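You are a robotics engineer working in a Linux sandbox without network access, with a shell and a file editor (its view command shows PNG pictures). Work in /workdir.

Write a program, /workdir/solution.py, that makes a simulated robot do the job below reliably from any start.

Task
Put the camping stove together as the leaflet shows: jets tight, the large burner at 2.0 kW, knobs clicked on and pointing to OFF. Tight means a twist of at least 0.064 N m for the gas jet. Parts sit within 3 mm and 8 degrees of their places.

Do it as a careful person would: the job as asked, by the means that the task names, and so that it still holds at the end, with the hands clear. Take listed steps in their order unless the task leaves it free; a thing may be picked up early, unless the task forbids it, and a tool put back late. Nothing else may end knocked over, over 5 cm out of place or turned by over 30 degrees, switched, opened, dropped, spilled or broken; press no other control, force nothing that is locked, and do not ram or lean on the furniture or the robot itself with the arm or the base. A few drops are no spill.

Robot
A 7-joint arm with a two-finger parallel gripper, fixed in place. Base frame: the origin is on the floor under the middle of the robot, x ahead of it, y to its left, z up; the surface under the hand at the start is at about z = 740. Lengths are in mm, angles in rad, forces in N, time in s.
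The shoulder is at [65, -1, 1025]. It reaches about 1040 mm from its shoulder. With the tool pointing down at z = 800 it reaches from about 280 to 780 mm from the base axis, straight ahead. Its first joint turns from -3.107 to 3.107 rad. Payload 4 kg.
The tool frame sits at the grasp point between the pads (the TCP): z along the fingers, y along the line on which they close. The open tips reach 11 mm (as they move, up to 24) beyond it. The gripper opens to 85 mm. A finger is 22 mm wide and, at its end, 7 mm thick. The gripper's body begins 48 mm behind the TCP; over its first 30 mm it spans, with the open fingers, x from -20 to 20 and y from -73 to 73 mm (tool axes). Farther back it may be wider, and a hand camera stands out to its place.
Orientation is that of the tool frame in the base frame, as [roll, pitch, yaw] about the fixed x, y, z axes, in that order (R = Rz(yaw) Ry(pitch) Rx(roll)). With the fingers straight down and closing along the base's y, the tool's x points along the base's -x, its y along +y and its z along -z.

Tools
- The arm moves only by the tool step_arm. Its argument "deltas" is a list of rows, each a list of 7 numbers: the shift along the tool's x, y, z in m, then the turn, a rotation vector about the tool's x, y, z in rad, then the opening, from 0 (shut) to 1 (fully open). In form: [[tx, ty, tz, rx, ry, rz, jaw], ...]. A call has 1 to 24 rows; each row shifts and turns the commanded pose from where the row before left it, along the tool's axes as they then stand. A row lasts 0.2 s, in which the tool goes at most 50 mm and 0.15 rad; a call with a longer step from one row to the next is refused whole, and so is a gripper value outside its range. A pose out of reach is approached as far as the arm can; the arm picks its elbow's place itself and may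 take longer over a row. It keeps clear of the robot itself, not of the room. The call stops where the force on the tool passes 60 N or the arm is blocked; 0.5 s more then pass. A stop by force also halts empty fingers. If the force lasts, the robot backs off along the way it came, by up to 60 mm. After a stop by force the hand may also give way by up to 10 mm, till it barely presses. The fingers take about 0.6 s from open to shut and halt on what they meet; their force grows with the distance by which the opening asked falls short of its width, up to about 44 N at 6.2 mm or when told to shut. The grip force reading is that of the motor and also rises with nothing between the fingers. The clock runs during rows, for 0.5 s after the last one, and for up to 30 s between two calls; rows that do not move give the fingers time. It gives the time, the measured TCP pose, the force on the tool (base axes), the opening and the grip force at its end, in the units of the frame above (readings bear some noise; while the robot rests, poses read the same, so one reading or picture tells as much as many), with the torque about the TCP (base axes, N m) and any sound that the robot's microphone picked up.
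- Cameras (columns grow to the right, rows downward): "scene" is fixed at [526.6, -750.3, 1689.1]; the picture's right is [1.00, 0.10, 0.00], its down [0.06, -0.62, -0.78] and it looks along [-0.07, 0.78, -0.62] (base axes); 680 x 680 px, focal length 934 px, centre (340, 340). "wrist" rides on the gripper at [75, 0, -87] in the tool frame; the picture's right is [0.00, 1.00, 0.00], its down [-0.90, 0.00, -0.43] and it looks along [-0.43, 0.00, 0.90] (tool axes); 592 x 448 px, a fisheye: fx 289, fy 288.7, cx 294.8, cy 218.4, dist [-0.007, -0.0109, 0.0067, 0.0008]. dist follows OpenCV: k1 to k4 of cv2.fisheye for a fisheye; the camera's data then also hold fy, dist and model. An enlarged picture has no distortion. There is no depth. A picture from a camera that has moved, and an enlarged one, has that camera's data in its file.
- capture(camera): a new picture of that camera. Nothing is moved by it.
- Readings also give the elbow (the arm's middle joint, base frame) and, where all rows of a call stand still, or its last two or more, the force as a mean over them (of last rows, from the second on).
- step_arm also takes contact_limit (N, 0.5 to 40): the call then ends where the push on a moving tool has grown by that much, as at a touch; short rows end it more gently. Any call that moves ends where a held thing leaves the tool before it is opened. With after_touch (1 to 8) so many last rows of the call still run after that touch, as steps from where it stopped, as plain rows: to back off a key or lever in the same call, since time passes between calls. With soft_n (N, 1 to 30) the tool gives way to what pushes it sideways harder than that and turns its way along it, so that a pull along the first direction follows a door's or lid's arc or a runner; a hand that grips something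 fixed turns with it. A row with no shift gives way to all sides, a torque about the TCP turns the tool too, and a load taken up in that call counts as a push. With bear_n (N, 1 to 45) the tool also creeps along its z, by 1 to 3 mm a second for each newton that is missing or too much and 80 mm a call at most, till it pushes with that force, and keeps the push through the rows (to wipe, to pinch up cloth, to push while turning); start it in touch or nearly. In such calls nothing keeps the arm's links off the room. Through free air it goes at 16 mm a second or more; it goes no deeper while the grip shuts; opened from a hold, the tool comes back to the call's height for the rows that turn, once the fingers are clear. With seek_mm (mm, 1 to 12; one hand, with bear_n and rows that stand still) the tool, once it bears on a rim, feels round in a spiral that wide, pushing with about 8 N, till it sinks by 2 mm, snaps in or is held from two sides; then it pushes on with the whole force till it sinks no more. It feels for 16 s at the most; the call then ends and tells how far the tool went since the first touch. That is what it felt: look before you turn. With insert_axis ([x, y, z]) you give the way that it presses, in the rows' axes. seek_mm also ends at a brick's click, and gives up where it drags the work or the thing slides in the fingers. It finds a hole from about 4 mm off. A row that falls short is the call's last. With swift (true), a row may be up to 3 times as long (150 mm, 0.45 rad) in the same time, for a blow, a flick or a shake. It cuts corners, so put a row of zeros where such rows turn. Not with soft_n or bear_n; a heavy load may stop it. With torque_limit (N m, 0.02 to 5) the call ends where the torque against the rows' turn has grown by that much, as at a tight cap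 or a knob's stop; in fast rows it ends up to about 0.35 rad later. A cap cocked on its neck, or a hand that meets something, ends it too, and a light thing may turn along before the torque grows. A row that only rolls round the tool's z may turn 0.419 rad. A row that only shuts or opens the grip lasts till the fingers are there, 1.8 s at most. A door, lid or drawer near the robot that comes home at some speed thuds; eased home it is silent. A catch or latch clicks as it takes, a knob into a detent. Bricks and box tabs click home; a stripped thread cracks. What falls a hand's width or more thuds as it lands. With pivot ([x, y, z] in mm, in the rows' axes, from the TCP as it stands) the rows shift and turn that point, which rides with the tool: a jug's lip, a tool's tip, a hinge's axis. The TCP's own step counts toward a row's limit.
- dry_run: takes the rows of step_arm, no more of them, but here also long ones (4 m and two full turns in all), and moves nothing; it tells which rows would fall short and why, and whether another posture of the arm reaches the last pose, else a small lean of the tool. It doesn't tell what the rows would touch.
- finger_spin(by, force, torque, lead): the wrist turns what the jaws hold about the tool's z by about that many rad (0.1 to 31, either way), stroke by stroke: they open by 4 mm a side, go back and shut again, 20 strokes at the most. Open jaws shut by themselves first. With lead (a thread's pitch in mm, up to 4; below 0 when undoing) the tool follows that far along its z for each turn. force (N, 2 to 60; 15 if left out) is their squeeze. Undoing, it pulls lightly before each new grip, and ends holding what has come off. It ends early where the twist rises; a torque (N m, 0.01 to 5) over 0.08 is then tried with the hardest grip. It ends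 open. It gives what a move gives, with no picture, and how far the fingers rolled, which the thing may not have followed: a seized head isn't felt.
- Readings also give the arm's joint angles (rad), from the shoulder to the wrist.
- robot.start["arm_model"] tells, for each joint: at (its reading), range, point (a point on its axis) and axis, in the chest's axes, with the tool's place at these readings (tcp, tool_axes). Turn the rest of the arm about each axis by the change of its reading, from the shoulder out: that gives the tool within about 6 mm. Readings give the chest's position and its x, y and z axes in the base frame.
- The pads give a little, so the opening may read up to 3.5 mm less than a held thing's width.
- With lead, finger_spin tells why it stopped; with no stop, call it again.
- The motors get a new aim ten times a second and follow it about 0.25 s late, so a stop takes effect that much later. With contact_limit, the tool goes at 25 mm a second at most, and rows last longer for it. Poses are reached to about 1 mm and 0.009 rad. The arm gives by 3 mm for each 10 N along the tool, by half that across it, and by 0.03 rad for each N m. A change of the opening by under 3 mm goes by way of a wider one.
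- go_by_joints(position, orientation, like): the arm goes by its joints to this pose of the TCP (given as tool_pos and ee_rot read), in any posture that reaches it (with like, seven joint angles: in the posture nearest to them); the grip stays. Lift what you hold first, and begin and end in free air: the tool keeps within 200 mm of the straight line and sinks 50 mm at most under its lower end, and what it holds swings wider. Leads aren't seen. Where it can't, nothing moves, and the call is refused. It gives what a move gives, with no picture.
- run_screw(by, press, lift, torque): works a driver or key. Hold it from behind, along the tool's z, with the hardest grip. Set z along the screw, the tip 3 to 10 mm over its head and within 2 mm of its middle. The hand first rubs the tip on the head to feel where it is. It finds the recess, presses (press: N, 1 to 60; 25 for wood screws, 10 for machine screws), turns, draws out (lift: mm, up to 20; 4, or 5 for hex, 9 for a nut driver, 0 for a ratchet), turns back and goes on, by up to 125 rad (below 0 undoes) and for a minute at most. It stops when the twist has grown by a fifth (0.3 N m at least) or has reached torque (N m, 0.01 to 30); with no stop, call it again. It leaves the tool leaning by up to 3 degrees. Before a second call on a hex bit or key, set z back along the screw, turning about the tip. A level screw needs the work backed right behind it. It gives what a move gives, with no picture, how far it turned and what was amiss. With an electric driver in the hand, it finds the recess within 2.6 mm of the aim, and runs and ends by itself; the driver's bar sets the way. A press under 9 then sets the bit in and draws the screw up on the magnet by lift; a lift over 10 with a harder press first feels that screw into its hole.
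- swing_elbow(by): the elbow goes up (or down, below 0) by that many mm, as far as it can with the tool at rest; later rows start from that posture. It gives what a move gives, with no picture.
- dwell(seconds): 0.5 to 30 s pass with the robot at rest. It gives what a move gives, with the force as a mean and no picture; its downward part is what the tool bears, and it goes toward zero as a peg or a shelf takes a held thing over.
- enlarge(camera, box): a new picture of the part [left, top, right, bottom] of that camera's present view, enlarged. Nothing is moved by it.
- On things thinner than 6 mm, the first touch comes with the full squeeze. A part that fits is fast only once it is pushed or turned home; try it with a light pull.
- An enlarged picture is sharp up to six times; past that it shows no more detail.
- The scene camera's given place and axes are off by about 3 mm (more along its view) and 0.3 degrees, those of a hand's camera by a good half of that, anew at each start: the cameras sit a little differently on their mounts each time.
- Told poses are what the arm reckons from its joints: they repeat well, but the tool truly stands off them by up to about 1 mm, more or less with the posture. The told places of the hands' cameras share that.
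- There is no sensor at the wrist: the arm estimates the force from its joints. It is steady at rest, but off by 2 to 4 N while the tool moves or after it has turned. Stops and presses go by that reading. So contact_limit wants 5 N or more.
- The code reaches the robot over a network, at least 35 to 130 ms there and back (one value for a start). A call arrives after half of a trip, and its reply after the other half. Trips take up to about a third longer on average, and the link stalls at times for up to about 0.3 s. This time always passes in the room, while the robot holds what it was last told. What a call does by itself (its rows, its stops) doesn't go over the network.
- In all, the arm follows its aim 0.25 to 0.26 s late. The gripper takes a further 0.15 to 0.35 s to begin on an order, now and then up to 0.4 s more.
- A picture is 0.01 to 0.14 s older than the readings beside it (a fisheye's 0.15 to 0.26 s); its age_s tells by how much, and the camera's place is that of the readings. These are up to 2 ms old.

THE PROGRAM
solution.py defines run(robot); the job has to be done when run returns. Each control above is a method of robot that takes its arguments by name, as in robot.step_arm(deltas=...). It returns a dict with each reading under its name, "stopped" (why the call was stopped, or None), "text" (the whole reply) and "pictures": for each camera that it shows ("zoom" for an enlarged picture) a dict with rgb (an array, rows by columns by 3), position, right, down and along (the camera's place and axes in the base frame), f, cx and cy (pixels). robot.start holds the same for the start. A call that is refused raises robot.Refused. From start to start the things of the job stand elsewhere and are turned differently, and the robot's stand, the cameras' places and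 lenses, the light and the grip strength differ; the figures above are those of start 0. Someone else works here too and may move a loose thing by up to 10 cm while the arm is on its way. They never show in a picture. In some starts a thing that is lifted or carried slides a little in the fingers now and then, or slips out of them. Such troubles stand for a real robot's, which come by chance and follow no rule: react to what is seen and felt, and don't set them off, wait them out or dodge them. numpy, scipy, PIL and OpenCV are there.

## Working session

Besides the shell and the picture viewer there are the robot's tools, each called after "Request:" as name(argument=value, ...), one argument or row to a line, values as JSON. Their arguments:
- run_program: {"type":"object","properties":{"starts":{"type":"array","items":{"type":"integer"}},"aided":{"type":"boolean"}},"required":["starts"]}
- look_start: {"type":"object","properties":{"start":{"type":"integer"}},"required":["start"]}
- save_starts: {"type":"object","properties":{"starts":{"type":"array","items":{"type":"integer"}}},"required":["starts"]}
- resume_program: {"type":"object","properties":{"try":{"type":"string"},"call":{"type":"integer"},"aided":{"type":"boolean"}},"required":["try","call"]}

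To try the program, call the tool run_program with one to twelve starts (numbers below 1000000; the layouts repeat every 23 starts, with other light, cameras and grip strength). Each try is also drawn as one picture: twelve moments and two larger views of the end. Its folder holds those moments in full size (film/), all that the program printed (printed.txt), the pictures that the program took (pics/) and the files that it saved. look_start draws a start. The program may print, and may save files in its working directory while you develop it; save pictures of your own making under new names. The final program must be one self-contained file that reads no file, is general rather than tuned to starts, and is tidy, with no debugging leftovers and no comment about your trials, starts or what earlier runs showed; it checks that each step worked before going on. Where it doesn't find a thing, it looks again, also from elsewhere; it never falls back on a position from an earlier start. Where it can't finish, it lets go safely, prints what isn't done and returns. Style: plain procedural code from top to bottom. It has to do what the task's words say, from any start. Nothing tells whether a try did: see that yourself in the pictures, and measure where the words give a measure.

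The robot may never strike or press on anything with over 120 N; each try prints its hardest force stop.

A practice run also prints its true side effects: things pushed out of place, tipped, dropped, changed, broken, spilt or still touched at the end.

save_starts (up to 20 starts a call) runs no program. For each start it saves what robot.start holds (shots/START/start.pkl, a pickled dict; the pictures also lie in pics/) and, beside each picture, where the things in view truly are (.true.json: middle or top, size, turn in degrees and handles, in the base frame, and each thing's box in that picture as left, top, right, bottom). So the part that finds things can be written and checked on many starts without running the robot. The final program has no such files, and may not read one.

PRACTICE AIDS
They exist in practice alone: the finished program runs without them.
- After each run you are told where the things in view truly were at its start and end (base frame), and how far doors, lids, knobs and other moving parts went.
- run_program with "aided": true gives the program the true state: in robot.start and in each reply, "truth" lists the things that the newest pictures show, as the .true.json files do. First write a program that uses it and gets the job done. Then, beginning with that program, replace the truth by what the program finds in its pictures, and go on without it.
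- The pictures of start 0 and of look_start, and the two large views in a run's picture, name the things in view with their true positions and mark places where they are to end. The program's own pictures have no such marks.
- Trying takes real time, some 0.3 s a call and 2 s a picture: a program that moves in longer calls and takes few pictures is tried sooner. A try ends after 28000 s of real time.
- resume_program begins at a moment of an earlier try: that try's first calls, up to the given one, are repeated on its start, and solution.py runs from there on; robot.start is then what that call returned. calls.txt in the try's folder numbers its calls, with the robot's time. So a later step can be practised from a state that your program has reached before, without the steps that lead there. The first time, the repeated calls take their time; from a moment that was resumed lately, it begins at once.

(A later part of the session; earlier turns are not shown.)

```bash
cd /workdir; awk '/== tray -1/{p=1} /== tray 1/{p=0} p' runs/019_start4/dev.txt | grep -v "joints" | cut -c1-170 | tail -22; grep "DROP\|tray.*yaw" runs/019_start4/dev.txt | grep -v fit; N=200 python3 dev/sum.py 19 | grep -v "PLAN\|DROP\|FALLEN [0-9]* (\|untwist\|find_standing\|SAY\|left the tool" | cut -c1-220
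```

```text
      fit settle [34, 35, 36] 485.71 245.65 739.17 yaw -0.0 tilt 0.1 d [-0. -0. -0.] q 0.83
      fit settle [34] 485.43 245.84 738.57 yaw -0.0 tilt 0.1 d [-0.3  0.2 -0.6] q 0.83
      fit settle [35] 485.64 245.47 738.77 yaw -0.0 tilt 0.1 d [-0.1 -0.2 -0.4] q 0.84
      fit settle [36] 486.00 245.56 739.00 yaw -0.0 tilt 0.1 d [ 0.3 -0.1 -0.2] q 0.84
      fit settle [34, 35, 36] 485.71 245.65 739.18 yaw 0.1 tilt 0.1 d [ 0.5 -0.1 -2.1] q 0.83
      fit settle [34] 485.43 245.84 738.57 yaw 0.1 tilt 0.1 d [-0.3  0.2 -0.6] q 0.84
      fit settle [35] 485.64 245.48 738.78 yaw 0.1 tilt 0.1 d [-0.1 -0.2 -0.4] q 0.84
      fit settle [36] 486.00 245.56 739.01 yaw 0.1 tilt 0.1 d [ 0.3 -0.1 -0.2] q 0.84
      fit settle [34, 35, 36] 485.70 245.65 739.18 yaw -0.2 tilt 0.1 d [-0.6  0.2 -4.3] q 0.83
      fit settle [34] 485.43 245.83 738.58 yaw -0.2 tilt 0.1 d [-0.3  0.2 -0.6] q 0.84
      fit settle [35] 485.64 245.48 738.78 yaw -0.2 tilt 0.1 d [-0.1 -0.2 -0.4] q 0.83
      fit settle [36] 486.01 245.55 738.98 yaw -0.2 tilt 0.1 d [ 0.3 -0.1 -0.2] q 0.84
FALLEN 36 ([486.0, 246.0, 748.0], 0) at [269.0, -134.0, -45.0] true [((485.0, 246.0, 749.0), 0)]
   PLAN [([-0.29, 0.0], [-0.0, 0.7, -0.3]), ([0.34, 0.0], [-0.0, 1.2, 0.3])] direct
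      fit pick [37] 484.93 245.95 739.04 yaw -27.3 tilt 0.1 d [-0.8  0.3 -0.1] q 0.93
      fit pick [38] 485.00 245.95 738.95 yaw -27.2 tilt 0.0 d [ 0.1 -0.  -0.1] q 0.93
      fit measure_grip [39] 325.36 577.76 853.24 yaw 45.1 tilt 0.5 d [-0.  0. -0.] q 0.90
      fit measure_grip [39] 325.36 577.76 853.23 yaw 45.1 tilt 0.5 d [-0.  0. -0.] q 0.90
      fit measure_stove [40] 389.47 530.33 793.62 yaw -44.9 tilt 0.0 d [0.1 0.  0. ] q 0.89
   height -0.7 [ 0.4 -0. ]
      fit confirm_seat [41] 326.57 592.47 792.82 yaw 45.3 tilt 0.1 d [-0.5  0.1 -0.8] q 0.87
   SEATED tray -1 [-0.31  0.42 -0.8 ] tilt 0.1 yaw 0.2
   SEATED tray -1 [-0.31  0.42 -0.8 ] tilt 0.1 yaw 0.2
   SEATED tray 1 [ 0.27  0.11 -0.83] tilt 0.1 yaw 0.3
DROP [-164.  -78.   13.]
   FINAL tray -1 [ 0.24  0.21 -0.86] tilt 0.1 yaw 0.4
   FINAL tray 1 [ 0.22  0.22 -0.84] tilt 0.1 yaw 0.3
DROP [-104.  -54.   72.]
DROP [-79. -11.  70.]
019_start17 seated 14 worst 1.6 tight 2 snap 2 real time 2308
     jet 1: fit settle [21, 22, 23] d [ 0.1 -0.4 -2.5] q 0.59
     jet 1: fit settle [23] d [-0.1 -0.   0.1] q 0.59
     jet 1: fit settle [21, 22, 23] d [ 0.4 -1.4 -1.7] q 0.34
     jet 1: fit settle [21] d [ 0.1 -0.1 -0.1] q 0.35
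     jet 1: fit settle [22] d [-0.5 -0.3  0.2] q 0.57
     jet 1: fit settle [23] d [ 0.  -0.2  0. ] q 0.38
     jet 1: fit settle [21, 22, 23] d [-0.9  0.9  1.6] q 0.36
     jet 1: fit settle [22] d [-0.2  0.   0.1] q 0.23
     jet 1: fit settle [23] d [-0.4 -0.1 -0.1] q 0.24
     jet 1: fit settle [21, 22, 23] d [-0.1 -1.  -2.9] q 0.43
     jet 1: fit settle [21] d [-0.1 -0.  -0. ] q 0.39
     jet 1: fit settle [22] d [ 0.  -0.1  0. ] q 0.42
     jet 1: fit settle [23] d [ 0.4 -0.2  0.2] q 0.50
     jet 1: fit settle [21, 22, 23] d [-0.2  1.7 -2.2] q 0.27
     jet 1: fit settle [21] d [-0.4  0.3  0.2] q 0.30
     jet 1: fit settle [22] d [ 0.1  0.1 -0.1] q 0.38
     jet 1: fit settle [23] d [ 0. -0. -0.] q 0.29
     jet 1: fit settle [21, 22, 23] d [-0.3 -1.1  2. ] q 0.23
     jet 1: fit settle [21] d [-0.2 -0.7 -0.3] q 0.24
     jet 1: fit settle [22] d [-0. -0.  0.] q 0.26
     jet 1: fit settle [23] d [-0.  0.  0.] q 0.20
     jet 1: fit settle [21, 22, 23] d [-1.   1.2 -2.6] q 0.32
     jet 1: fit settle [21] d [0.3 0.2 0.1] q 0.22
     jet 1: fit settle [22] d [ 0.   0.1 -0. ] q 0.28
     jet 1: fit settle [23] d [-0.  -0.1  0. ] q 0.49
     jet 1: fit settle [21, 22, 23] d [ 1.1 -0.2 -2.6] q 0.26
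     jet 1: fit settle [21] d [-0.2 -0.1 -0.1] q 0.30
     jet 1: fit settle [22] d [ 0.   0.1 -0. ] q 0.24
     jet 1: fit settle [23] d [0. 0. 0.] q 0.23
     jet 1: fit settle [21, 22, 23] d [-1.1  0.   2.2] q 0.29
     jet 1: fit settle [21] d [0.1 0.7 0.2] q 0.24
     jet 1: fit settle [22] d [-0.  -0.2  0. ] q 0.25
     jet 1: fit settle [23] d [-0. -0. -0.] q 0.45
     jet 1: fit settle [21, 22, 23] d [-3.7 -0.4 -1.4] q 0.25
     jet 1: fit settle [21] d [ 0.1 -0.  -0.1] q 0.19
     jet 1: fit settle [22] d [-0.5  0.1  0.2] q 0.41
     jet 1: fit settle [23] d [ 0.2 -0.2  0.1] q 0.29
     jet 1: fit settle [21, 22, 23] d [0.  0.  0.1] q 0.59
     jet 1: fit settle [23] d [-0.1 -0.   0.1] q 0.59
     jet 1: fit settle [21, 22, 23] d [ 0.  -0.  -0.1] q 0.59
     jet 1: fit settle [23] d [-0.1 -0.   0.1] q 0.59
     jet 1: fit settle [21, 22, 23] d [-0. -0. -0.] q 0.59
     jet 1: fit settle [23] d [-0.1 -0.   0.1] q 0.59
     small crown 1: fit settle [77, 76, 75] d [ 0.5 -0.1  2.2] q 0.19
     small crown 1: fit settle [77] d [ 0.  -0.1 -0. ] q 0.25
     small crown 1: fit settle [76] d [-0.   0.1  0. ] q 0.19
     small crown 1: fit settle [75] d [-0.2 -0.   0.1] q 0.17
     small crown 1: fit settle [77, 76, 75] d [-0.6 -1.9  3.4] q 0.19
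     small crown 1: fit settle [77] d [ 0.  -0.1  0. ] q 0.35
     small crown 1: fit settle [76] d [-0.  0. -0.] q 0.16
     small crown 1: fit settle [75] d [-0.  0. -0.] q 0.17
     small crown 1: fit settle [77, 76, 75] d [ 0.1 -2.5  3.2] q 0.18
     small crown 1: fit settle [77] d [ 0.1 -0.   0. ] q 0.16
     small crown 1: fit settle [76] d [ 0.3 -0.8  0.1] q 0.15
     small crown 1: fit settle [75] d [0.  0.2 0. ] q 0.22
     small crown 1: fit settle [77, 76, 75] d [-2.1  1.7  0.9] q 0.16
     small crown 1: fit settle [77] d [-0. -0.  0.] q 0.09
     small crown 1: fit settle [76] d [ 0. -0. -0.] q 0.35
     small crown 1: fit settle [75] d [ 0.5  0.  -0.3] q 0.17
     small crown 1: fit settle [77, 76, 75] d [ 0.9 -0.7  0.1] q 0.15
     small crown 1: fit settle [77] d [0.  0.1 0. ] q 0.14
     small crown 1: fit settle [76] d [-0. -0.  0.] q 0.11
     small crown 1: fit settle [75] d [ 0.  0. -0.] q 0.22
     small crown 1: fit settle [77, 76, 75] d [0.8 0.1 0.3] q 0.19
     small crown 1: fit settle [77] d [-0.  0.  0.] q 0.20
     small crown 1: fit settle [76] d [ 0.  0. -0.] q 0.17
     small crown 1: fit settle [75] d [-0.  0. -0.] q 0.20
     small crown 1: fit settle [77, 76, 75] d [ 0.2 -0.4  1.3] q 0.18
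     small crown 1: fit settle [77] d [-0.  -0.1  0. ] q 0.26
     small crown 1: fit settle [76] d [-0. -0.  0.] q 0.43
     small crown 1: fit settle [75] d [ 0.   0.1 -0. ] q 0.11
     small crown 1: fit settle [77, 76, 75] d [-1.9  3.8  1.5] q 0.18
     small crown 1: fit settle [77] d [-0.  0.  0.] q 0.23
     small crown 1: fit settle [76] d [-0.  0. -0.] q 0.12
     small crown 1: fit settle [75] d [-0.   0.1 -0.1] q 0.18
     small crown 1: fit settle [77, 76, 75] d [-1.5  2.5 -0.9] q 0.16
     small crown 1: fit settle [77] d [-0.  -0.2  0. ] q 0.30
     small crown 1: fit settle [76] d [ 0.   0.1 -0. ] q 0.31
     small crown 1: fit settle [75] d [ 0.  -0.1 -0.1] q 0.13
     small crown 1: fit settle [77, 76, 75] d [ 0.5 -0.5 -2.1] q 0.24
     small crown 1: fit settle [77] d [-0. -0. -0.] q 0.12
     small crown 1: fit settle [76] d [ 0.  0. -0.] q 0.27
     small crown 1: fit settle [75] d [-0. -0.  0.] q 0.40
     small crown 1: fit settle [77, 76, 75] d [-4.5  0.6  2. ] q 0.19
     small crown 1: fit settle [77] d [-0.1  0.1  0. ] q 0.05
     small crown 1: fit settle [76] d [ 0.1 -0.1 -0. ] q 0.18
     small crown 1: fit settle [75] d [-0. -0.  0.] q 0.30
     small crown 1: fit settle [77, 76, 75] d [0.2 0.  0.2] q 0.15
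     small crown 1: fit settle [77] d [0.  0.1 0. ] q 0.30
     small crown 1: fit settle [76] d [-0.1 -0.   0. ] q 0.07
     small crown 1: fit settle [75] d [ 0.1 -0.  -0.1] q 0.19
     small crown 1: fit settle [77, 76, 75] d [-0.1  0.5 -0.2] q 0.23
     small crown 1: fit settle [77] d [ 0. -0.  0.] q 0.12
     small crown 1: fit settle [76] d [ 0.  0. -0.] q 0.27
     small crown 1: fit settle [75] d [-0. -0.  0.] q 0.43
     small crown 1: fit settle [77, 76, 75] d [-0.1  0.2 -0.2] q 0.20
     small crown 1: fit settle [77] d [ 0. -0. -0.] q 0.09
     small crown 1: fit settle [76] d [-0.   0.1  0. ] q 0.27
     small crown 1: fit settle [75] d [-0. -0.  0.] q 0.43
     small crown 1: fit settle [77, 76, 75] d [ 0.1  0.2 -0.3] q 0.18
     small crown 1: fit settle [77] d [-0.  0.  0.] q 0.18
     small crown 1: fit settle [76] d [ 0.   0.1 -0. ] q 0.16
     small crown 1: fit settle [75] d [-0.1 -0.   0. ] q 0.20
     small crown 1: fit settle [77, 76, 75] d [ 2.  -2.4  0.5] q 0.16
     small crown 1: fit settle [77] d [ 0.  -0.1 -0. ] q 0.14
     small crown 1: fit settle [76] d [-0.1  0.   0. ] q 0.11
     small crown 1: fit settle [75] d [-0.  0. -0.] q 0.26
     small crown 1: fit settle [77, 76, 75] d [ 0.2  0.3 -0.6] q 0.16
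     small crown 1: fit settle [77] d [ 0. -0. -0.] q 0.09
     small crown 1: fit settle [76] d [-0.  0. -0.] q 0.35
     small crown 1: fit settle [75] d [ 0.1 -0.  -0.1] q 0.16
     small crown 1: fit settle [77, 76, 75] d [-1.   2.1 -0.5] q 0.13
     small crown 1: fit settle [77] d [-0.   0.1  0. ] q 0.06
     small crown 1: fit settle [76] d [ 0.  -0.1 -0. ] q 0.39
     small crown 1: fit settle [75] d [ 0.5  0.  -0.3] q 0.14
     small crown 1: FALLEN 77 None at [-197.0, -20.0, -44.0] true [((264.0, 664.0, 748.0), 180), ((434.0, 557.0, 828.0), 0)]
     small crown 1: fit settle [98, 97, 96] d [-1.3  0.   2.1] q 0.22
     small crown 1: fit settle [98] d [-0.  0. -0.] q 0.28
     small crown 1: fit settle [97] d [ 0. -0. -0.] q 0.16
     small crown 1: fit settle [96] d [-0.1  0.   0.1] q 0.23
     small crown 1: fit settle [98, 97, 96] d [-2.5  1.4  1.4] q 0.16
     small crown 1: fit settle [98] d [ 0. -0.  0.] q 0.09
     small crown 1: fit settle [97] d [ 0.  -0.1  0. ] q 0.38
     small crown 1: fit settle [96] d [0. 0. 0.] q 0.14
     small crown 1: fit settle [98, 97, 96] d [-2.4 -3.   3.5] q 0.20
     small crown 1: fit settle [98] d [ 0. -0.  0.] q 0.37
     small crown 1: fit settle [97] d [-0.  0.  0.] q 0.15
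     small crown 1: fit settle [96] d [-0.1  0.   0.1] q 0.18
     small crown 1: fit settle [98, 97, 96] d [ 0.9 -1.9  2.2] q 0.16
     small crown 1: fit settle [98] d [0. 0. 0.] q 0.15
     small crown 1: fit settle [97] d [ 0. -0. -0.] q 0.12
     small crown 1: fit settle [96] d [ 0.1  0.1 -0. ] q 0.19
     small crown 1: fit settle [98, 97, 96] d [-1.6  1.3  1.3] q 0.18
     small crown 1: fit settle [98] d [-0.  0.  0.] q 0.19
     small crown 1: fit settle [97] d [ 0.2 -0.  -0.1] q 0.16
     small crown 1: fit settle [96] d [-0.1 -0.2  0. ] q 0.21
     small crown 1: fit settle [98, 97, 96] d [ 2.4 -0.2 -0.1] q 0.27
     small crown 1: fit settle [98] d [ 0. -0.  0.] q 0.26
     small crown 1: fit settle [97] d [-0.   0.1  0. ] q 0.20
     small crown 1: fit settle [96] d [ 0.  -0.1 -0.1] q 0.37
     small crown 1: fit settle [98, 97, 96] d [0.8 0.5 0.2] q 0.21
     small crown 1: fit settle [98] d [0. 0. 0.] q 0.19
     small crown 1: fit settle [97] d [-0.  -0.2  0. ] q 0.26
     small crown 1: fit settle [96] d [ 0.2  0.1 -0.1] q 0.24
     small crown 1: fit settle [98, 97, 96] d [-0.4  0.7 -1.2] q 0.17
     small crown 1: fit settle [98] d [-0. -0.  0.] q 0.16
     small crown 1: fit settle [97] d [-0.  0.  0.] q 0.43
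     small crown 1: fit settle [96] d [ 0.  0. -0.] q 0.14
     small crown 1: fit settle [98, 97, 96] d [1.7 0.8 0.1] q 0.28
     small crown 1: fit settle [98] d [-0. -0. -0.] q 0.20
     small crown 1: fit settle [97] d [-0.  0.  0.] q 0.37
     small crown 1: fit settle [96] d [ 0.  0. -0.] q 0.30
     small crown 1: fit settle [98, 97, 96] d [-0.1  1.2 -2.1] q 0.16
     small crown 1: fit settle [98] d [-0.1 -0.   0. ] q 0.28
     small crown 1: fit settle [97] d [ 0. -0.  0.] q 0.07
     small crown 1: fit settle [96] d [0. 0. 0.] q 0.17
     small crown 1: fit settle [98, 97, 96] d [-0.5  2.5 -1.7] q 0.17
     small crown 1: fit settle [98] d [ 0. -0.  0.] q 0.15
     small crown 1: fit settle [97] d [-0.1  0.   0. ] q 0.20
     small crown 1: fit settle [96] d [ 0.1 -0.1 -0.1] q 0.19
     small crown 1: fit settle [98, 97, 96] d [-2.6  3.2 -0.6] q 0.21
     small crown 1: fit settle [98] d [-0.2  0.2  0. ] q 0.21
     small crown 1: fit settle [97] d [ 0. -0.  0.] q 0.23
     small crown 1: fit settle [96] d [-0.1  0.1  0.1] q 0.20
     small crown 1: fit settle [98, 97, 96] d [0.2 0.6 0.3] q 0.28
     small crown 1: fit settle [98] d [-0.  0.  0.] q 0.19
     small crown 1: fit settle [97] d [-0.  0.  0.] q 0.37
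     small crown 1: fit settle [96] d [-0. -0.  0.] q 0.30
     small crown 1: fit settle [98, 97, 96] d [-0.3  0.4 -0.5] q 0.21
     small crown 1: fit settle [98] d [-0.  0.  0.] q 0.09
     small crown 1: fit settle [97] d [-0. -0.  0.] q 0.37
     small crown 1: fit settle [96] d [0. 0. 0.] q 0.30
     small crown 1: fit settle [98, 97, 96] d [ 0.  -0.  -0.1] q 0.25
     small crown 1: fit settle [98] d [ 0. -0. -0.] q 0.27
     small crown 1: fit settle [97] d [-0.   0.1  0. ] q 0.18
     small crown 1: fit settle [96] d [ 0.  -0.1 -0.1] q 0.37
     small crown 1: fit settle [98, 97, 96] d [ 1.4 -0.8 -0.5] q 0.19
     small crown 1: fit settle [98] d [ 0.  -0.1 -0. ] q 0.17
     small crown 1: fit settle [97] d [-0.   0.1  0. ] q 0.15
     small crown 1: fit settle [96] d [ 0. -0. -0.] q 0.33
     small crown 1: fit settle [98, 97, 96] d [0.  0.2 0. ] q 0.21
     small crown 1: fit settle [98] d [-0.  0.  0.] q 0.19
     small crown 1: fit settle [97] d [-0.  -0.2  0. ] q 0.26
     small crown 1: fit settle [96] d [ 0.1  0.  -0. ] q 0.20
     small crown 1: fit settle [98, 97, 96] d [ 2.2 -2.1  0. ] q 0.18
     small crown 1: fit settle [98] d [ 0. -0.  0.] q 0.14
     small crown 1: fit settle [97] d [0. 0. 0.] q 0.15
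     small crown 1: fit settle [96] d [-0.  0.  0.] q 0.30
     small crown 1: FALLEN 98 None at [-197.0, -20.0, -44.0] true [((264.0, 664.0, 748.0), 180), ((434.0, 557.0, 828.0), 0)]
     small crown 1: fit settle [99, 100, 101] d [ 1.6  0.6 -6.5] q 0.54
     small crown 1: fit settle [99] d [-0.  -0.1  0.1] q 0.58
019_start9 seated 14 worst 1.4 tight 2 snap 2 real time 2200
     tray -1: fit settle [28, 29, 30] d [ 1.9  1.8 -5.3] q 0.46
     tray -1: fit settle [28] d [-0.  -0.4 -0.1] q 0.53
     tray -1: fit settle [29] d [-0.2  0.3  0.1] q 0.55
     tray -1: fit settle [30] d [-0.2 -0.3  0.5] q 0.39
     tray -1: fit settle [28, 29, 30] d [-2.   2.7 -0.2] q 0.34
     tray -1: fit settle [28] d [-0.1 -0.1  0.1] q 0.52
     tray -1: fit settle [29] d [ 0.   0.8 -0.6] q 0.32
     tray -1: fit settle [30] d [-0. -0. -0.] q 0.24
     tray -1: fit settle [28, 29, 30] d [ 1.3 -2.9 -3.7] q 0.40
     tray -1: fit settle [28] d [ 0.1  0.2 -0.2] q 0.38
     tray -1: fit settle [29] d [ 0.4 -0.4 -0.2] q 0.43
     tray -1: fit settle [30] d [-0.1 -0.1  0.1] q 0.44
     tray -1: fit settle [28, 29, 30] d [-1.7 -6.1 -1. ] q 0.50
     tray -1: fit settle [28] d [0.  0.  0.1] q 0.48
     tray -1: fit settle [29] d [0.2 0.  0.2] q 0.57
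     tray -1: fit settle [30] d [-0.1 -0.1  0.1] q 0.46
     tray -1: fit settle [28, 29, 30] d [-0.4 -0.7 -2.9] q 0.26
< truncated lines 241-1168 >
     tray -1: fit settle [49, 50, 51] d [-0.7  0.3 -2.4] q 0.24
     tray -1: fit settle [49] d [0.1 0.6 0.2] q 0.17
     tray -1: fit settle [50] d [0. 0. 0.] q 0.21
     tray -1: fit settle [51] d [-0.1 -0.6  0.2] q 0.37
     tray -1: fit settle [49, 50, 51] d [-1.7  0.8 -4.6] q 0.32
     tray -1: fit settle [49] d [ 0.2 -0.1 -0.1] q 0.30
     tray -1: fit settle [50] d [-0.1  0.1 -0.2] q 0.44
     tray -1: fit settle [51] d [-0.2  0.1 -0.1] q 0.22
     tray 1: fit pick [66] d [ 3.7  3.9 -0.3] q 0.15
     tray 1: fit settle [80, 81, 82] d [ 2.4 -1.5  1.6] q 0.46
     tray 1: fit settle [80] d [ 0.6 -0.1  0.4] q 0.48
     tray 1: fit settle [81] d [ 0.  -0.1  0.2] q 0.49
     tray 1: fit settle [82] d [-0.1  0.1 -0.1] q 0.38
     tray 1: fit settle [80, 81, 82] d [ 3.4 -1.5 -1.5] q 0.43
     tray 1: fit settle [80] d [-0.2  0.1  0. ] q 0.46
     tray 1: fit settle [81] d [-0.1  0.1 -0.5] q 0.43
     tray 1: fit settle [82] d [ 0.1 -0.2 -0.1] q 0.44
     tray 1: fit settle [80, 81, 82] d [-1.7  1.1 -6.7] q 0.47
     tray 1: fit settle [80] d [ 0.2  0.3 -0.2] q 0.48
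     tray 1: fit settle [81] d [ 0.7  0.1 -0.6] q 0.52
     tray 1: fit settle [82] d [-0.5  0.2 -0.3] q 0.51
     tray 1: fit settle [80, 81, 82] d [-3.7 -5.1  4.3] q 0.58
     tray 1: fit settle [80, 81, 82] d [ 2.3  0.7 -5.7] q 0.49
     tray 1: fit settle [80] d [-0.4 -0.  -0.5] q 0.52
     tray 1: fit settle [81] d [0.2 0.1 0.2] q 0.45
     tray 1: fit settle [82] d [-0.4  0.3 -0.1] q 0.54
     tray 1: fit settle [80, 81, 82] d [-0.3  2.3 -5. ] q 0.45
     tray 1: fit settle [80] d [-0.1 -0.1 -0.7] q 0.45
     tray 1: fit settle [81] d [-0.1 -0.1  0.2] q 0.43
     tray 1: fit settle [82] d [ 0.1  0.1 -0.4] q 0.52
     tray 1: fit settle [80, 81, 82] d [-3.8 -3.1 -3.4] q 0.37
     tray 1: fit settle [80] d [ 0.4  0.4 -0.1] q 0.36
     tray 1: fit settle [81] d [ 0.2 -0.1  0.1] q 0.31
     tray 1: fit settle [82] d [-0.1 -0.1  0.1] q 0.44
     tray 1: fit settle [80, 81, 82] d [-4.5  2.3  1.7] q 0.36
     tray 1: fit settle [80] d [-0.   0.4  0.2] q 0.33
     tray 1: fit settle [81] d [-0.1 -0.1 -0.3] q 0.34
     tray 1: fit settle [82] d [-0.3  0.2 -0.2] q 0.42
     tray 1: fit settle [80, 81, 82] d [-0.4 -1.9 -3.8] q 0.28
     tray 1: fit settle [80] d [-0.5 -0.2  0. ] q 0.26
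     tray 1: fit settle [81] d [-0.   0.4 -0.3] q 0.24
     tray 1: fit settle [82] d [ 0.3 -0.  -0.3] q 0.42
     tray 1: fit settle [80, 81, 82] d [-0.2 -1.1 -6.1] q 0.33
     tray 1: fit settle [80] d [ 0.5 -0.3 -0.2] q 0.19
     tray 1: fit settle [81] d [0.3 0.1 0.2] q 0.38
     tray 1: fit settle [82] d [-0.2 -0.2 -0.1] q 0.46
     small crown 1: fit settle [118, 119, 120] d [ 0.6 -0.4  0.4] q 0.37
     small crown 1: fit settle [118] d [-0.2 -0.  -0.3] q 0.38
     small crown 1: fit settle [119] d [ 0.3 -0.  -0. ] q 0.45
     small crown 1: fit settle [120] d [-0.6 -0.   0. ] q 0.37
     small crown 1: fit settle [118, 119, 120] d [ 0.2 -0.8 -2. ] q 0.36
     small crown 1: fit settle [118] d [-0.1  0.2 -0. ] q 0.32
     small crown 1: fit settle [119] d [-0.  -0.2 -0.1] q 0.44
     small crown 1: fit settle [120] d [ 0.3  0.2 -0.1] q 0.39
     small crown 1: fit settle [118, 119, 120] d [ 0.7  2.5 -4.4] q 0.57
     small crown 1: fit settle [118] d [-0.1  0.2  0. ] q 0.48
     small crown 1: fit settle [120] d [0.3 0.1 0. ] q 0.53
     small crown 1: fit settle [118, 119, 120] d [-2.2  2.  -5.1] q 0.53
     small crown 1: fit settle [118] d [-0.   0.2 -0.1] q 0.51
     small crown 1: fit settle [120] d [ 0.  -0.2  0. ] q 0.46
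     small crown 1: fit settle [118, 119, 120] d [ 4.3 -1.2 -4.9] q 0.57
     small crown 1: fit settle [118] d [0.2 0.3 0.1] q 0.46
     small crown 1: fit settle [120] d [-0.  -0.2  0.2] q 0.57
019_start3 seated 15 worst 15.6 tight 2 snap 2 real time 2976
     jet -1: fit settle [14, 15, 16] d [-0.5 -2.  -2.3] q 0.34
     jet -1: fit settle [14] d [0.1 0.  0. ] q 0.32
     jet -1: fit settle [15] d [ 0.1 -0.1 -0. ] q 0.29
     jet -1: fit settle [16] d [-0. -0. -0.] q 0.45
     jet -1: fit settle [14, 15, 16] d [ 0.1  1.7 -1.2] q 0.45
     jet -1: fit settle [14] d [ 0.1 -0.   0.1] q 0.46
     jet -1: fit settle [16] d [-0.   0.1  0. ] q 0.34
     jet -1: fit settle [14, 15, 16] d [ 1.7  0.5 -1.9] q 0.46
     jet -1: fit settle [14] d [ 0.  -0.1  0. ] q 0.45
     jet -1: fit settle [16] d [-0.1  0.1 -0.1] q 0.41
     jet -1: fit settle [14, 15, 16] d [ 0.1  1.4 -0.8] q 0.41
     jet -1: fit settle [14] d [0.1 0.  0. ] q 0.55
     jet -1: fit settle [15] d [-0.2 -0.1  0.1] q 0.33
     jet -1: fit settle [16] d [-0.1 -0.  -0. ] q 0.31
     jet -1: fit settle [14, 15, 16] d [ 2.8  2.2 -2.2] q 0.31
     jet -1: fit settle [14] d [0.1 0.  0. ] q 0.41
     jet -1: fit settle [15] d [-0.5 -0.   0.1] q 0.30
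     jet -1: fit settle [16] d [-0.1  0.1 -0.1] q 0.32
     jet -1: fit settle [14, 15, 16] d [ 0.7 -1.  -3. ] q 0.29
     jet -1: fit settle [14] d [ 0.6 -0.2 -0.1] q 0.38
     jet -1: fit settle [15] d [-0.   0.1 -0. ] q 0.30
     jet -1: fit settle [16] d [-0. -0. -0.] q 0.29
     jet -1: fit settle [14, 15, 16] d [-0.9 -2.  -0.4] q 0.34
     jet -1: fit settle [14] d [ 0.  -0.1 -0. ] q 0.44
     jet -1: fit settle [15] d [-0.1  0.2 -0. ] q 0.19
     jet -1: fit settle [16] d [ 0.1 -0.1  0. ] q 0.38
     jet -1: fit settle [14, 15, 16] d [ 2.9  0.9 -3.4] q 0.25
     jet -1: fit settle [14] d [ 0.6 -0.  -0.1] q 0.29
     jet -1: fit settle [15] d [ 0.  0. -0.] q 0.31
     jet -1: fit settle [16] d [-0.1 -0.2 -0. ] q 0.38
     jet -1: fit settle [14, 15, 16] d [-0.   0.3  0.4] q 0.28
     jet -1: fit settle [14] d [-0.3 -1.1 -0.3] q 0.32
     jet -1: fit settle [15] d [ 0.  -0.2  0. ] q 0.28
     jet -1: fit settle [16] d [-0.  0.  0.] q 0.31
     jet -1: fit settle [14, 15, 16] d [ 0.9 -0.5 -0.6] q 0.30
     jet -1: fit settle [14] d [ 0.1  0.1 -0. ] q 0.45
     jet -1: fit settle [15] d [-0.1 -0.1  0.1] q 0.21
     jet -1: fit settle [16] d [-0.1  0.  -0.1] q 0.23
     jet -1: fit settle [14, 15, 16] d [ 0.   0.1 -0.2] q 0.44
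     jet -1: fit settle [14] d [-0. -0.  0.] q 0.41
     jet -1: fit settle [16] d [-0.   0.1  0. ] q 0.38
     jet -1: fit settle [14, 15, 16] d [-0.  -0.1 -0.2] q 0.44
     jet -1: fit settle [14] d [-0. -0.  0.] q 0.43
     jet -1: fit settle [16] d [-0.   0.1  0. ] q 0.36
     jet -1: fit settle [20, 21, 22] d [-1.8 -0.5 -2.8] q 0.49
     jet -1: fit settle [20] d [-0.1  0.2  0. ] q 0.39
     jet -1: fit settle [21] d [ 0.2 -0.  -0. ] q 0.49
     jet -1: fit settle [20, 21, 22] d [ 0.3  1.6 -1.6] q 0.30
     jet -1: fit settle [20] d [ 0.  -0.1 -0. ] q 0.33
     jet -1: fit settle [21] d [ 0.   0.1 -0. ] q 0.32
     jet -1: fit settle [22] d [-0.1  0.2 -0. ] q 0.29
     jet -1: fit settle [20, 21, 22] d [-0.6  1.  -2.5] q 0.44
     jet -1: fit settle [20] d [-0.1 -0.  -0. ] q 0.38
     jet -1: fit settle [22] d [ 0.2 -0.1  0. ] q 0.31
     jet -1: fit settle [20, 21, 22] d [-1.6  1.6 -1.3] q 0.29
     jet -1: fit settle [20] d [-0.3 -1.2  0.1] q 0.33
     jet -1: fit settle [21] d [ 0.1  0.  -0. ] q 0.38
     jet -1: fit settle [22] d [-0.5  0.2 -0.1] q 0.24
     jet -1: fit settle [20, 21, 22] d [ 0.4  1.1 -1.2] q 0.31
     jet -1: fit settle [20] d [ 0.2 -0.5 -0.2] q 0.24
     jet -1: fit settle [21] d [-0.2  0.   0. ] q 0.24
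     jet -1: fit settle [22] d [ 0. -0. -0.] q 0.53
     jet -1: fit settle [20, 21, 22] d [ 0.9 -0.4 -1.8] q 0.18
     jet -1: fit settle [20] d [ 0.4  0.  -0.1] q 0.21
     jet -1: fit settle [21] d [-0.2  0.  -0. ] q 0.24
     jet -1: fit settle [22] d [ 0.1 -0.1  0. ] q 0.17
     jet -1: fit settle [20, 21, 22] d [-0.6  1.3 -4. ] q 0.44
     jet -1: fit settle [20] d [-0.  0.  0.] q 0.39
     jet -1: fit settle [21] d [-0.3 -0.1  0.1] q 0.43
     jet -1: fit settle [22] d [-0.1 -0.1 -0. ] q 0.50
     jet -1: fit settle [21] d [-0.1 -0.2  0.1] q 0.57
     jet -1: fit settle [20, 21, 22] d [-0.4 -1.3 -2.9] q 0.30
     jet -1: fit settle [20] d [-0.1 -0.1  0. ] q 0.41
     jet -1: fit settle [21] d [ 0.1  0.2 -0.1] q 0.21
     jet -1: fit settle [22] d [-0.  -0.2  0. ] q 0.39
     jet 1: fit settle [33, 34, 35] d [ 0.2 -1.6 -0.3] q 0.41
     jet 1: fit settle [33] d [-0.1 -0.  -0. ] q 0.35
     jet 1: fit settle [34] d [-0.2 -0.2  0.1] q 0.35
     jet 1: fit settle [35] d [ 0.1  0.1 -0. ] q 0.59
     jet 1: fit settle [33, 34, 35] d [-1.6  1.   1.9] q 0.39
     jet 1: fit settle [34] d [-0.2 -0.1  0.1] q 0.24
     jet 1: fit settle [35] d [-0.4 -0.1 -0.1] q 0.24
     jet 1: fit settle [33, 34, 35] d [-0.4  1.1 -2.7] q 0.48
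     jet 1: fit settle [33] d [ 0.1  0.1 -0. ] q 0.40
     jet 1: fit settle [35] d [-0.1 -0.1 -0. ] q 0.40
     jet 1: fit settle [33, 34, 35] d [ 0.   1.2 -0.5] q 0.22
     jet 1: fit settle [33] d [-0.   0.1  0.1] q 0.20
     jet 1: fit settle [34] d [ 0.2 -0.1 -0.1] q 0.24
     jet 1: fit settle [35] d [-0.2  0.2 -0.1] q 0.26
     jet 1: fit settle [33, 34, 35] d [ 0.   2.  -2.7] q 0.59
     jet 1: fit settle [33] d [ 0.  0. -0.] q 0.54
     jet 1: fit settle [34] d [ 0.  0. -0.] q 0.47
     jet 1: fit settle [33, 34, 35] d [-0.4 -0.2 -1.3] q 0.23
     jet 1: fit settle [33] d [ 0.1  0.  -0. ] q 0.12
     jet 1: fit settle [34] d [ 0.  0. -0.] q 0.33
     jet 1: fit settle [35] d [-0.1 -0.1 -0. ] q 0.16
     jet 1: fit settle [33, 34, 35] d [ 1.1 -0.5 -1.9] q 0.28
     jet 1: fit settle [33] d [ 0.1 -0.  -0.1] q 0.34
     jet 1: fit settle [34] d [-0.  0. -0.] q 0.26
     jet 1: fit settle [35] d [-0.  0.  0.] q 0.28
     jet 1: fit settle [33, 34, 35] d [ 1.1 -1.  -1. ] q 0.24
     jet 1: fit settle [33] d [ 0.1 -0.1 -0. ] q 0.17
     jet 1: fit settle [34] d [-0. -0.  0.] q 0.36
     jet 1: fit settle [35] d [ 0.  0. -0.] q 0.22
     jet 1: fit settle [33, 34, 35] d [-1.   0.7 -1.8] q 0.28
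     jet 1: fit settle [33] d [0.1 0.1 0. ] q 0.24
     jet 1: fit settle [34] d [ 0.   0.1 -0. ] q 0.24
     jet 1: fit settle [35] d [-0.  -0.1 -0. ] q 0.39
     small crown 1: fit settle [87, 88, 89] d [ 0.6 -0.6 -3.4] q 0.47
     small crown 1: fit settle [87] d [-0.2 -0.2 -0.2] q 0.49
     small crown 1: fit settle [88] d [-0.1 -0.  -0.2] q 0.53
     small crown 1: fit settle [89] d [ 0.1  0.3 -0. ] q 0.51
     small crown 1: fit settle [87, 88, 89] d [ 0.2  1.9 -4.1] q 0.49
     small crown 1: fit settle [87] d [-0.1 -0.2 -0. ] q 0.42
     small crown 1: fit settle [89] d [ 0.   0.2 -0.1] q 0.44
     small crown 1: fit settle [87, 88, 89] d [-1.4 -0.9 -2.9] q 0.43
     small crown 1: fit settle [87] d [-0.1 -0.2 -0.1] q 0.35
     small crown 1: fit settle [88] d [ 0.2 -0.2 -0.1] q 0.39
     small crown 1: fit settle [89] d [-0.1  0.1  0.1] q 0.56
     small crown 1: fit settle [87, 88, 89] d [-1.1 -1.4 -2.8] q 0.40
     small crown 1: fit settle [87] d [-0.2  0.4  0.2] q 0.49
     small crown 1: fit settle [88] d [-0.1 -0.2 -0.2] q 0.41
     small crown 1: fit settle [89] d [ 0.2  0.2 -0.2] q 0.40
     small crown 1: fit settle [87, 88, 89] d [-4.7 -1.4 -2. ] q 0.38
     small crown 1: fit settle [87] d [ 0.  -0.3 -0.4] q 0.41
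     small crown 1: fit settle [88] d [ 0.1  0.  -0. ] q 0.42
     small crown 1: fit settle [89] d [-0.1  0.   0. ] q 0.33
     small crown 1: fit settle [87, 88, 89] d [ 2.9  0.2 -3.4] q 0.38
     small crown 1: fit settle [87] d [-0.2 -0.1  0.1] q 0.38
     small crown 1: fit settle [88] d [-0.1  0.3  0. ] q 0.37
     small crown 1: fit settle [89] d [ 0.  -0.2  0. ] q 0.39
     small crown 1: fit settle [87, 88, 89] d [-1.7 -1.9 -3.8] q 0.28
     small crown 1: fit settle [87] d [ 0.3 -1.6 -0.7] q 0.36
     small crown 1: fit settle [88] d [ 0.3 -0.3 -0.3] q 0.31
     small crown 1: fit settle [89] d [-1.1 -0.8 -0.6] q 0.41
     small crown 1: fit settle [87, 88, 89] d [-0.3  1.6 -0.9] q 0.29
     small crown 1: fit settle [87] d [-0.1 -0.2  0. ] q 0.31
     small crown 1: fit settle [88] d [-0.1  0.1  0.1] q 0.34
     small crown 1: fit settle [89] d [ 0.1  0.2 -0. ] q 0.22
     small crown 1: fit settle [87, 88, 89] d [-0.9  2.2 -0.5] q 0.33
     small crown 1: fit settle [87] d [-0.   0.1  0. ] q 0.26
     small crown 1: fit settle [88] d [ 0.1 -0.  -0. ] q 0.48
     small crown 1: fit settle [89] d [-0.1  0.  -0.1] q 0.24
     small crown 1: fit settle [87, 88, 89] d [-0.   0.   0.4] q 0.51
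     small crown 1: fit settle [87] d [ 0.1 -0.2  0.3] q 0.51
     small crown 1: fit settle [88] d [-0.   0.1  0.3] q 0.52
     small crown 1: fit settle [89] d [-0.   0.3  0.2] q 0.54
     small crown 1: fit settle [87, 88, 89] d [ 0.2 -0.2  0.1] q 0.51
     small crown 1: fit settle [87] d [ 0.1 -0.2  0.2] q 0.51
     small crown 1: fit settle [88] d [-0.   0.   0.3] q 0.52
     small crown 1: fit settle [89] d [-0.1  0.3  0.2] q 0.55
     small crown 1: fit settle [87, 88, 89] d [-1.1 -0.3  0.7] q 0.52
     small crown 1: fit settle [87] d [ 0.2 -0.2  0.3] q 0.51
     small crown 1: fit settle [88] d [-0.   0.   0.3] q 0.53
     small crown 1: fit settle [89] d [-0.   0.3  0.2] q 0.55
     large cap -1: fit settle [107, 108, 109] d [0.6 0.8 1.2] q 0.58
     large cap -1: fit settle [107] d [ 0.   0.2 -0. ] q 0.36
     large cap -1: fit settle [107, 108, 109] d [ 1.4  0.9 -0. ] q 0.24
     large cap -1: fit settle [107] d [ 0.1  0.  -0. ] q 0.33
     large cap -1: fit settle [108] d [-0.  -0.4  0.3] q 0.28
     large cap -1: fit settle [109] d [-0.   0.2 -0.1] q 0.12
     large cap -1: fit settle [107, 108, 109] d [-3.1  0.4  4.2] q 0.32
     large cap -1: fit settle [107] d [-0.   0.3  0.1] q 0.44
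     large cap -1: fit settle [108] d [ 0.5  0.5 -0.7] q 0.50
     large cap -1: fit settle [109] d [-0.2 -0.4 -0.2] q 0.27
     large cap -1: fit settle [107, 108, 109] d [ 0.5 -0.  -2.1] q 0.23
     large cap -1: fit settle [107] d [-0. -0.  0.] q 0.18
     large cap -1: fit settle [108] d [ 0.3 -0.1 -0.1] q 0.18
     large cap -1: fit settle [109] d [ 0.   0.  -0.1] q 0.37
     large cap -1: fit settle [107, 108, 109] d [ 0.9  1.3 -0. ] q 0.22
     large cap -1: fit settle [107] d [-0. -0.  0.] q 0.34
     large cap -1: fit settle [108] d [-0.1  0.2 -0.1] q 0.23
     large cap -1: fit settle [109] d [ 0.1 -0.1  0.1] q 0.13
     large cap -1: fit settle [107, 108, 109] d [-0.5  1.5 -0.1] q 0.15
     large cap -1: fit settle [107] d [0.  0.1 0.1] q 0.15
     large cap -1: fit settle [108] d [-0.2  0.1  0. ] q 0.22
     large cap -1: fit settle [109] d [-0. -0. -0.] q 0.11
     large cap -1: fit settle [107, 108, 109] d [0.7 1.3 0.6] q 0.18
     large cap -1: fit settle [107] d [-0.2 -0.1  0.1] q 0.20
     large cap -1: fit settle [108] d [ 0.2  0.  -0. ] q 0.30
     large cap -1: fit settle [109] d [-0.5  0.3 -0.4] q 0.12
     large cap -1: fit settle [107, 108, 109] d [ 1.4 -0.   1.4] q 0.24
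     large cap -1: fit settle [107] d [ 0.1  0.2 -0.1] q 0.34
     large cap -1: fit settle [108] d [-0.  -0.2  0.1] q 0.18
     large cap -1: fit settle [109] d [-0.  -0.  -0.1] q 0.22
     large cap -1: fit settle [107, 108, 109] d [ 2.4 -0.4  2.1] q 0.23
     large cap -1: fit settle [107] d [0.  0.1 0. ] q 0.25
```

```bash
cd /workdir && ls dev && wc -l dev/p[0-9]_*.py && cat dev/build.sh && grep -v "fit settle" runs/019_start3/dev.txt | grep -B14 -A8 "9 9 9" | cut -c1-220 | head -80
```

```text
base0.py
base1.py
build.sh
dbg.py
ed.py
geo.py
logwrap.py
mont.py
old
p1_model.py
p2_vision.py
p3_motion.py
p4_spot.py
p5_plan.py
p6_measure.py
p7_job.py
sum.py
  220 dev/p1_model.py
  211 dev/p2_vision.py
  248 dev/p3_motion.py
  183 dev/p4_spot.py
  213 dev/p5_plan.py
  243 dev/p6_measure.py
  281 dev/p7_job.py
 1599 total
#!/bin/sh
# usage: build.sh [drop probability] [seed]
cd /workdir; (cat dev/p[0-9]_*.py dev/logwrap.py; echo "_DROP=${1:-0};_SEED=${2:-0}") > solution.py; python3 -m pyflakes solution.py 2>/dev/null | grep -v "redefinition"; python3 -c "import solution"
      fit pick [105] 76.30 793.91 739.02 yaw 0.0 tilt 0.1 d [-0.2  0.   0.2] q 0.80
DROP [-104.   -6.   56.]
SAY Trying again: test drop.
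      fit measure_stove [106] 428.18 496.79 793.47 yaw -43.9 tilt 0.0 d [0.1 0.1 0.4] q 0.63
== large cap -1
FALLEN 109 ([323.0, 578.0, 815.0], 46) at [-132.0, -14.0, 21.0] true [((324.0, 577.0, 815.0), 45)]
   PLAN [([1.61, -0.8], [0.8, 1.4, 1.0]), ([0.0, -0.0], [-0.0, 0.9, -0.0])] OTHER
      fit pick [110] 329.19 575.53 808.80 yaw -6.9 tilt 45.6 d [ 0.6 -0.6 -0.4] q 0.91
      fit pick [111] 329.00 575.11 808.97 yaw -6.9 tilt 45.5 d [-0.2 -0.4  0.2] q 0.92
      t 939.9 [122.8, 582.8, 764.0] F [-0.4, 0.7, 1.2] o 56.0 ['stopped in row 8']
      fit measure_stove [112] 428.12 496.69 793.22 yaw -43.8 tilt 0.0 d [-0.1 -0.1 -0.2] q 0.66
      fit confirm_seat [113] 364.51 558.10 822.42 yaw 46.2 tilt 0.2 d [-0.1  0.5  3.2] q 0.38
      fit measure_stove [114] 428.22 496.72 793.24 yaw -43.9 tilt 0.0 d [0.1 0.  0. ] q 0.67
FALLEN 117 ([317.0, 587.0, 807.0], 166) at [-143.0, -12.0, 14.0] true [((317.0, 586.0, 808.0), 166)]
   FINAL large crown -1 [9 9 9]
      fit confirm_seat [118] 364.94 557.98 799.60 yaw 46.1 tilt 0.2 d [0.2 0.3 0.4] q 0.93
   FINAL tube -1 [0.34 0.07 0.36] tilt 0.2 yaw 0.0
      fit confirm_seat [119] 491.47 436.66 819.15 yaw 46.1 tilt 0.3 d [-0.2  0.9 -0.1] q 0.93
   FINAL small crown 1 [ 0.52  0.78 -0.09] tilt 0.3 yaw 0.0
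   joints [1.5 1.2 0.5 1.4 0.9 1.5 1.8] 1191.9 1009.4
== large crown -1
FALLEN 122 ([317.0, 587.0, 807.0], 166) at [-143.0, -12.0, 14.0] true [((317.0, 586.0, 808.0), 166)]
   PLAN None OTHER
```

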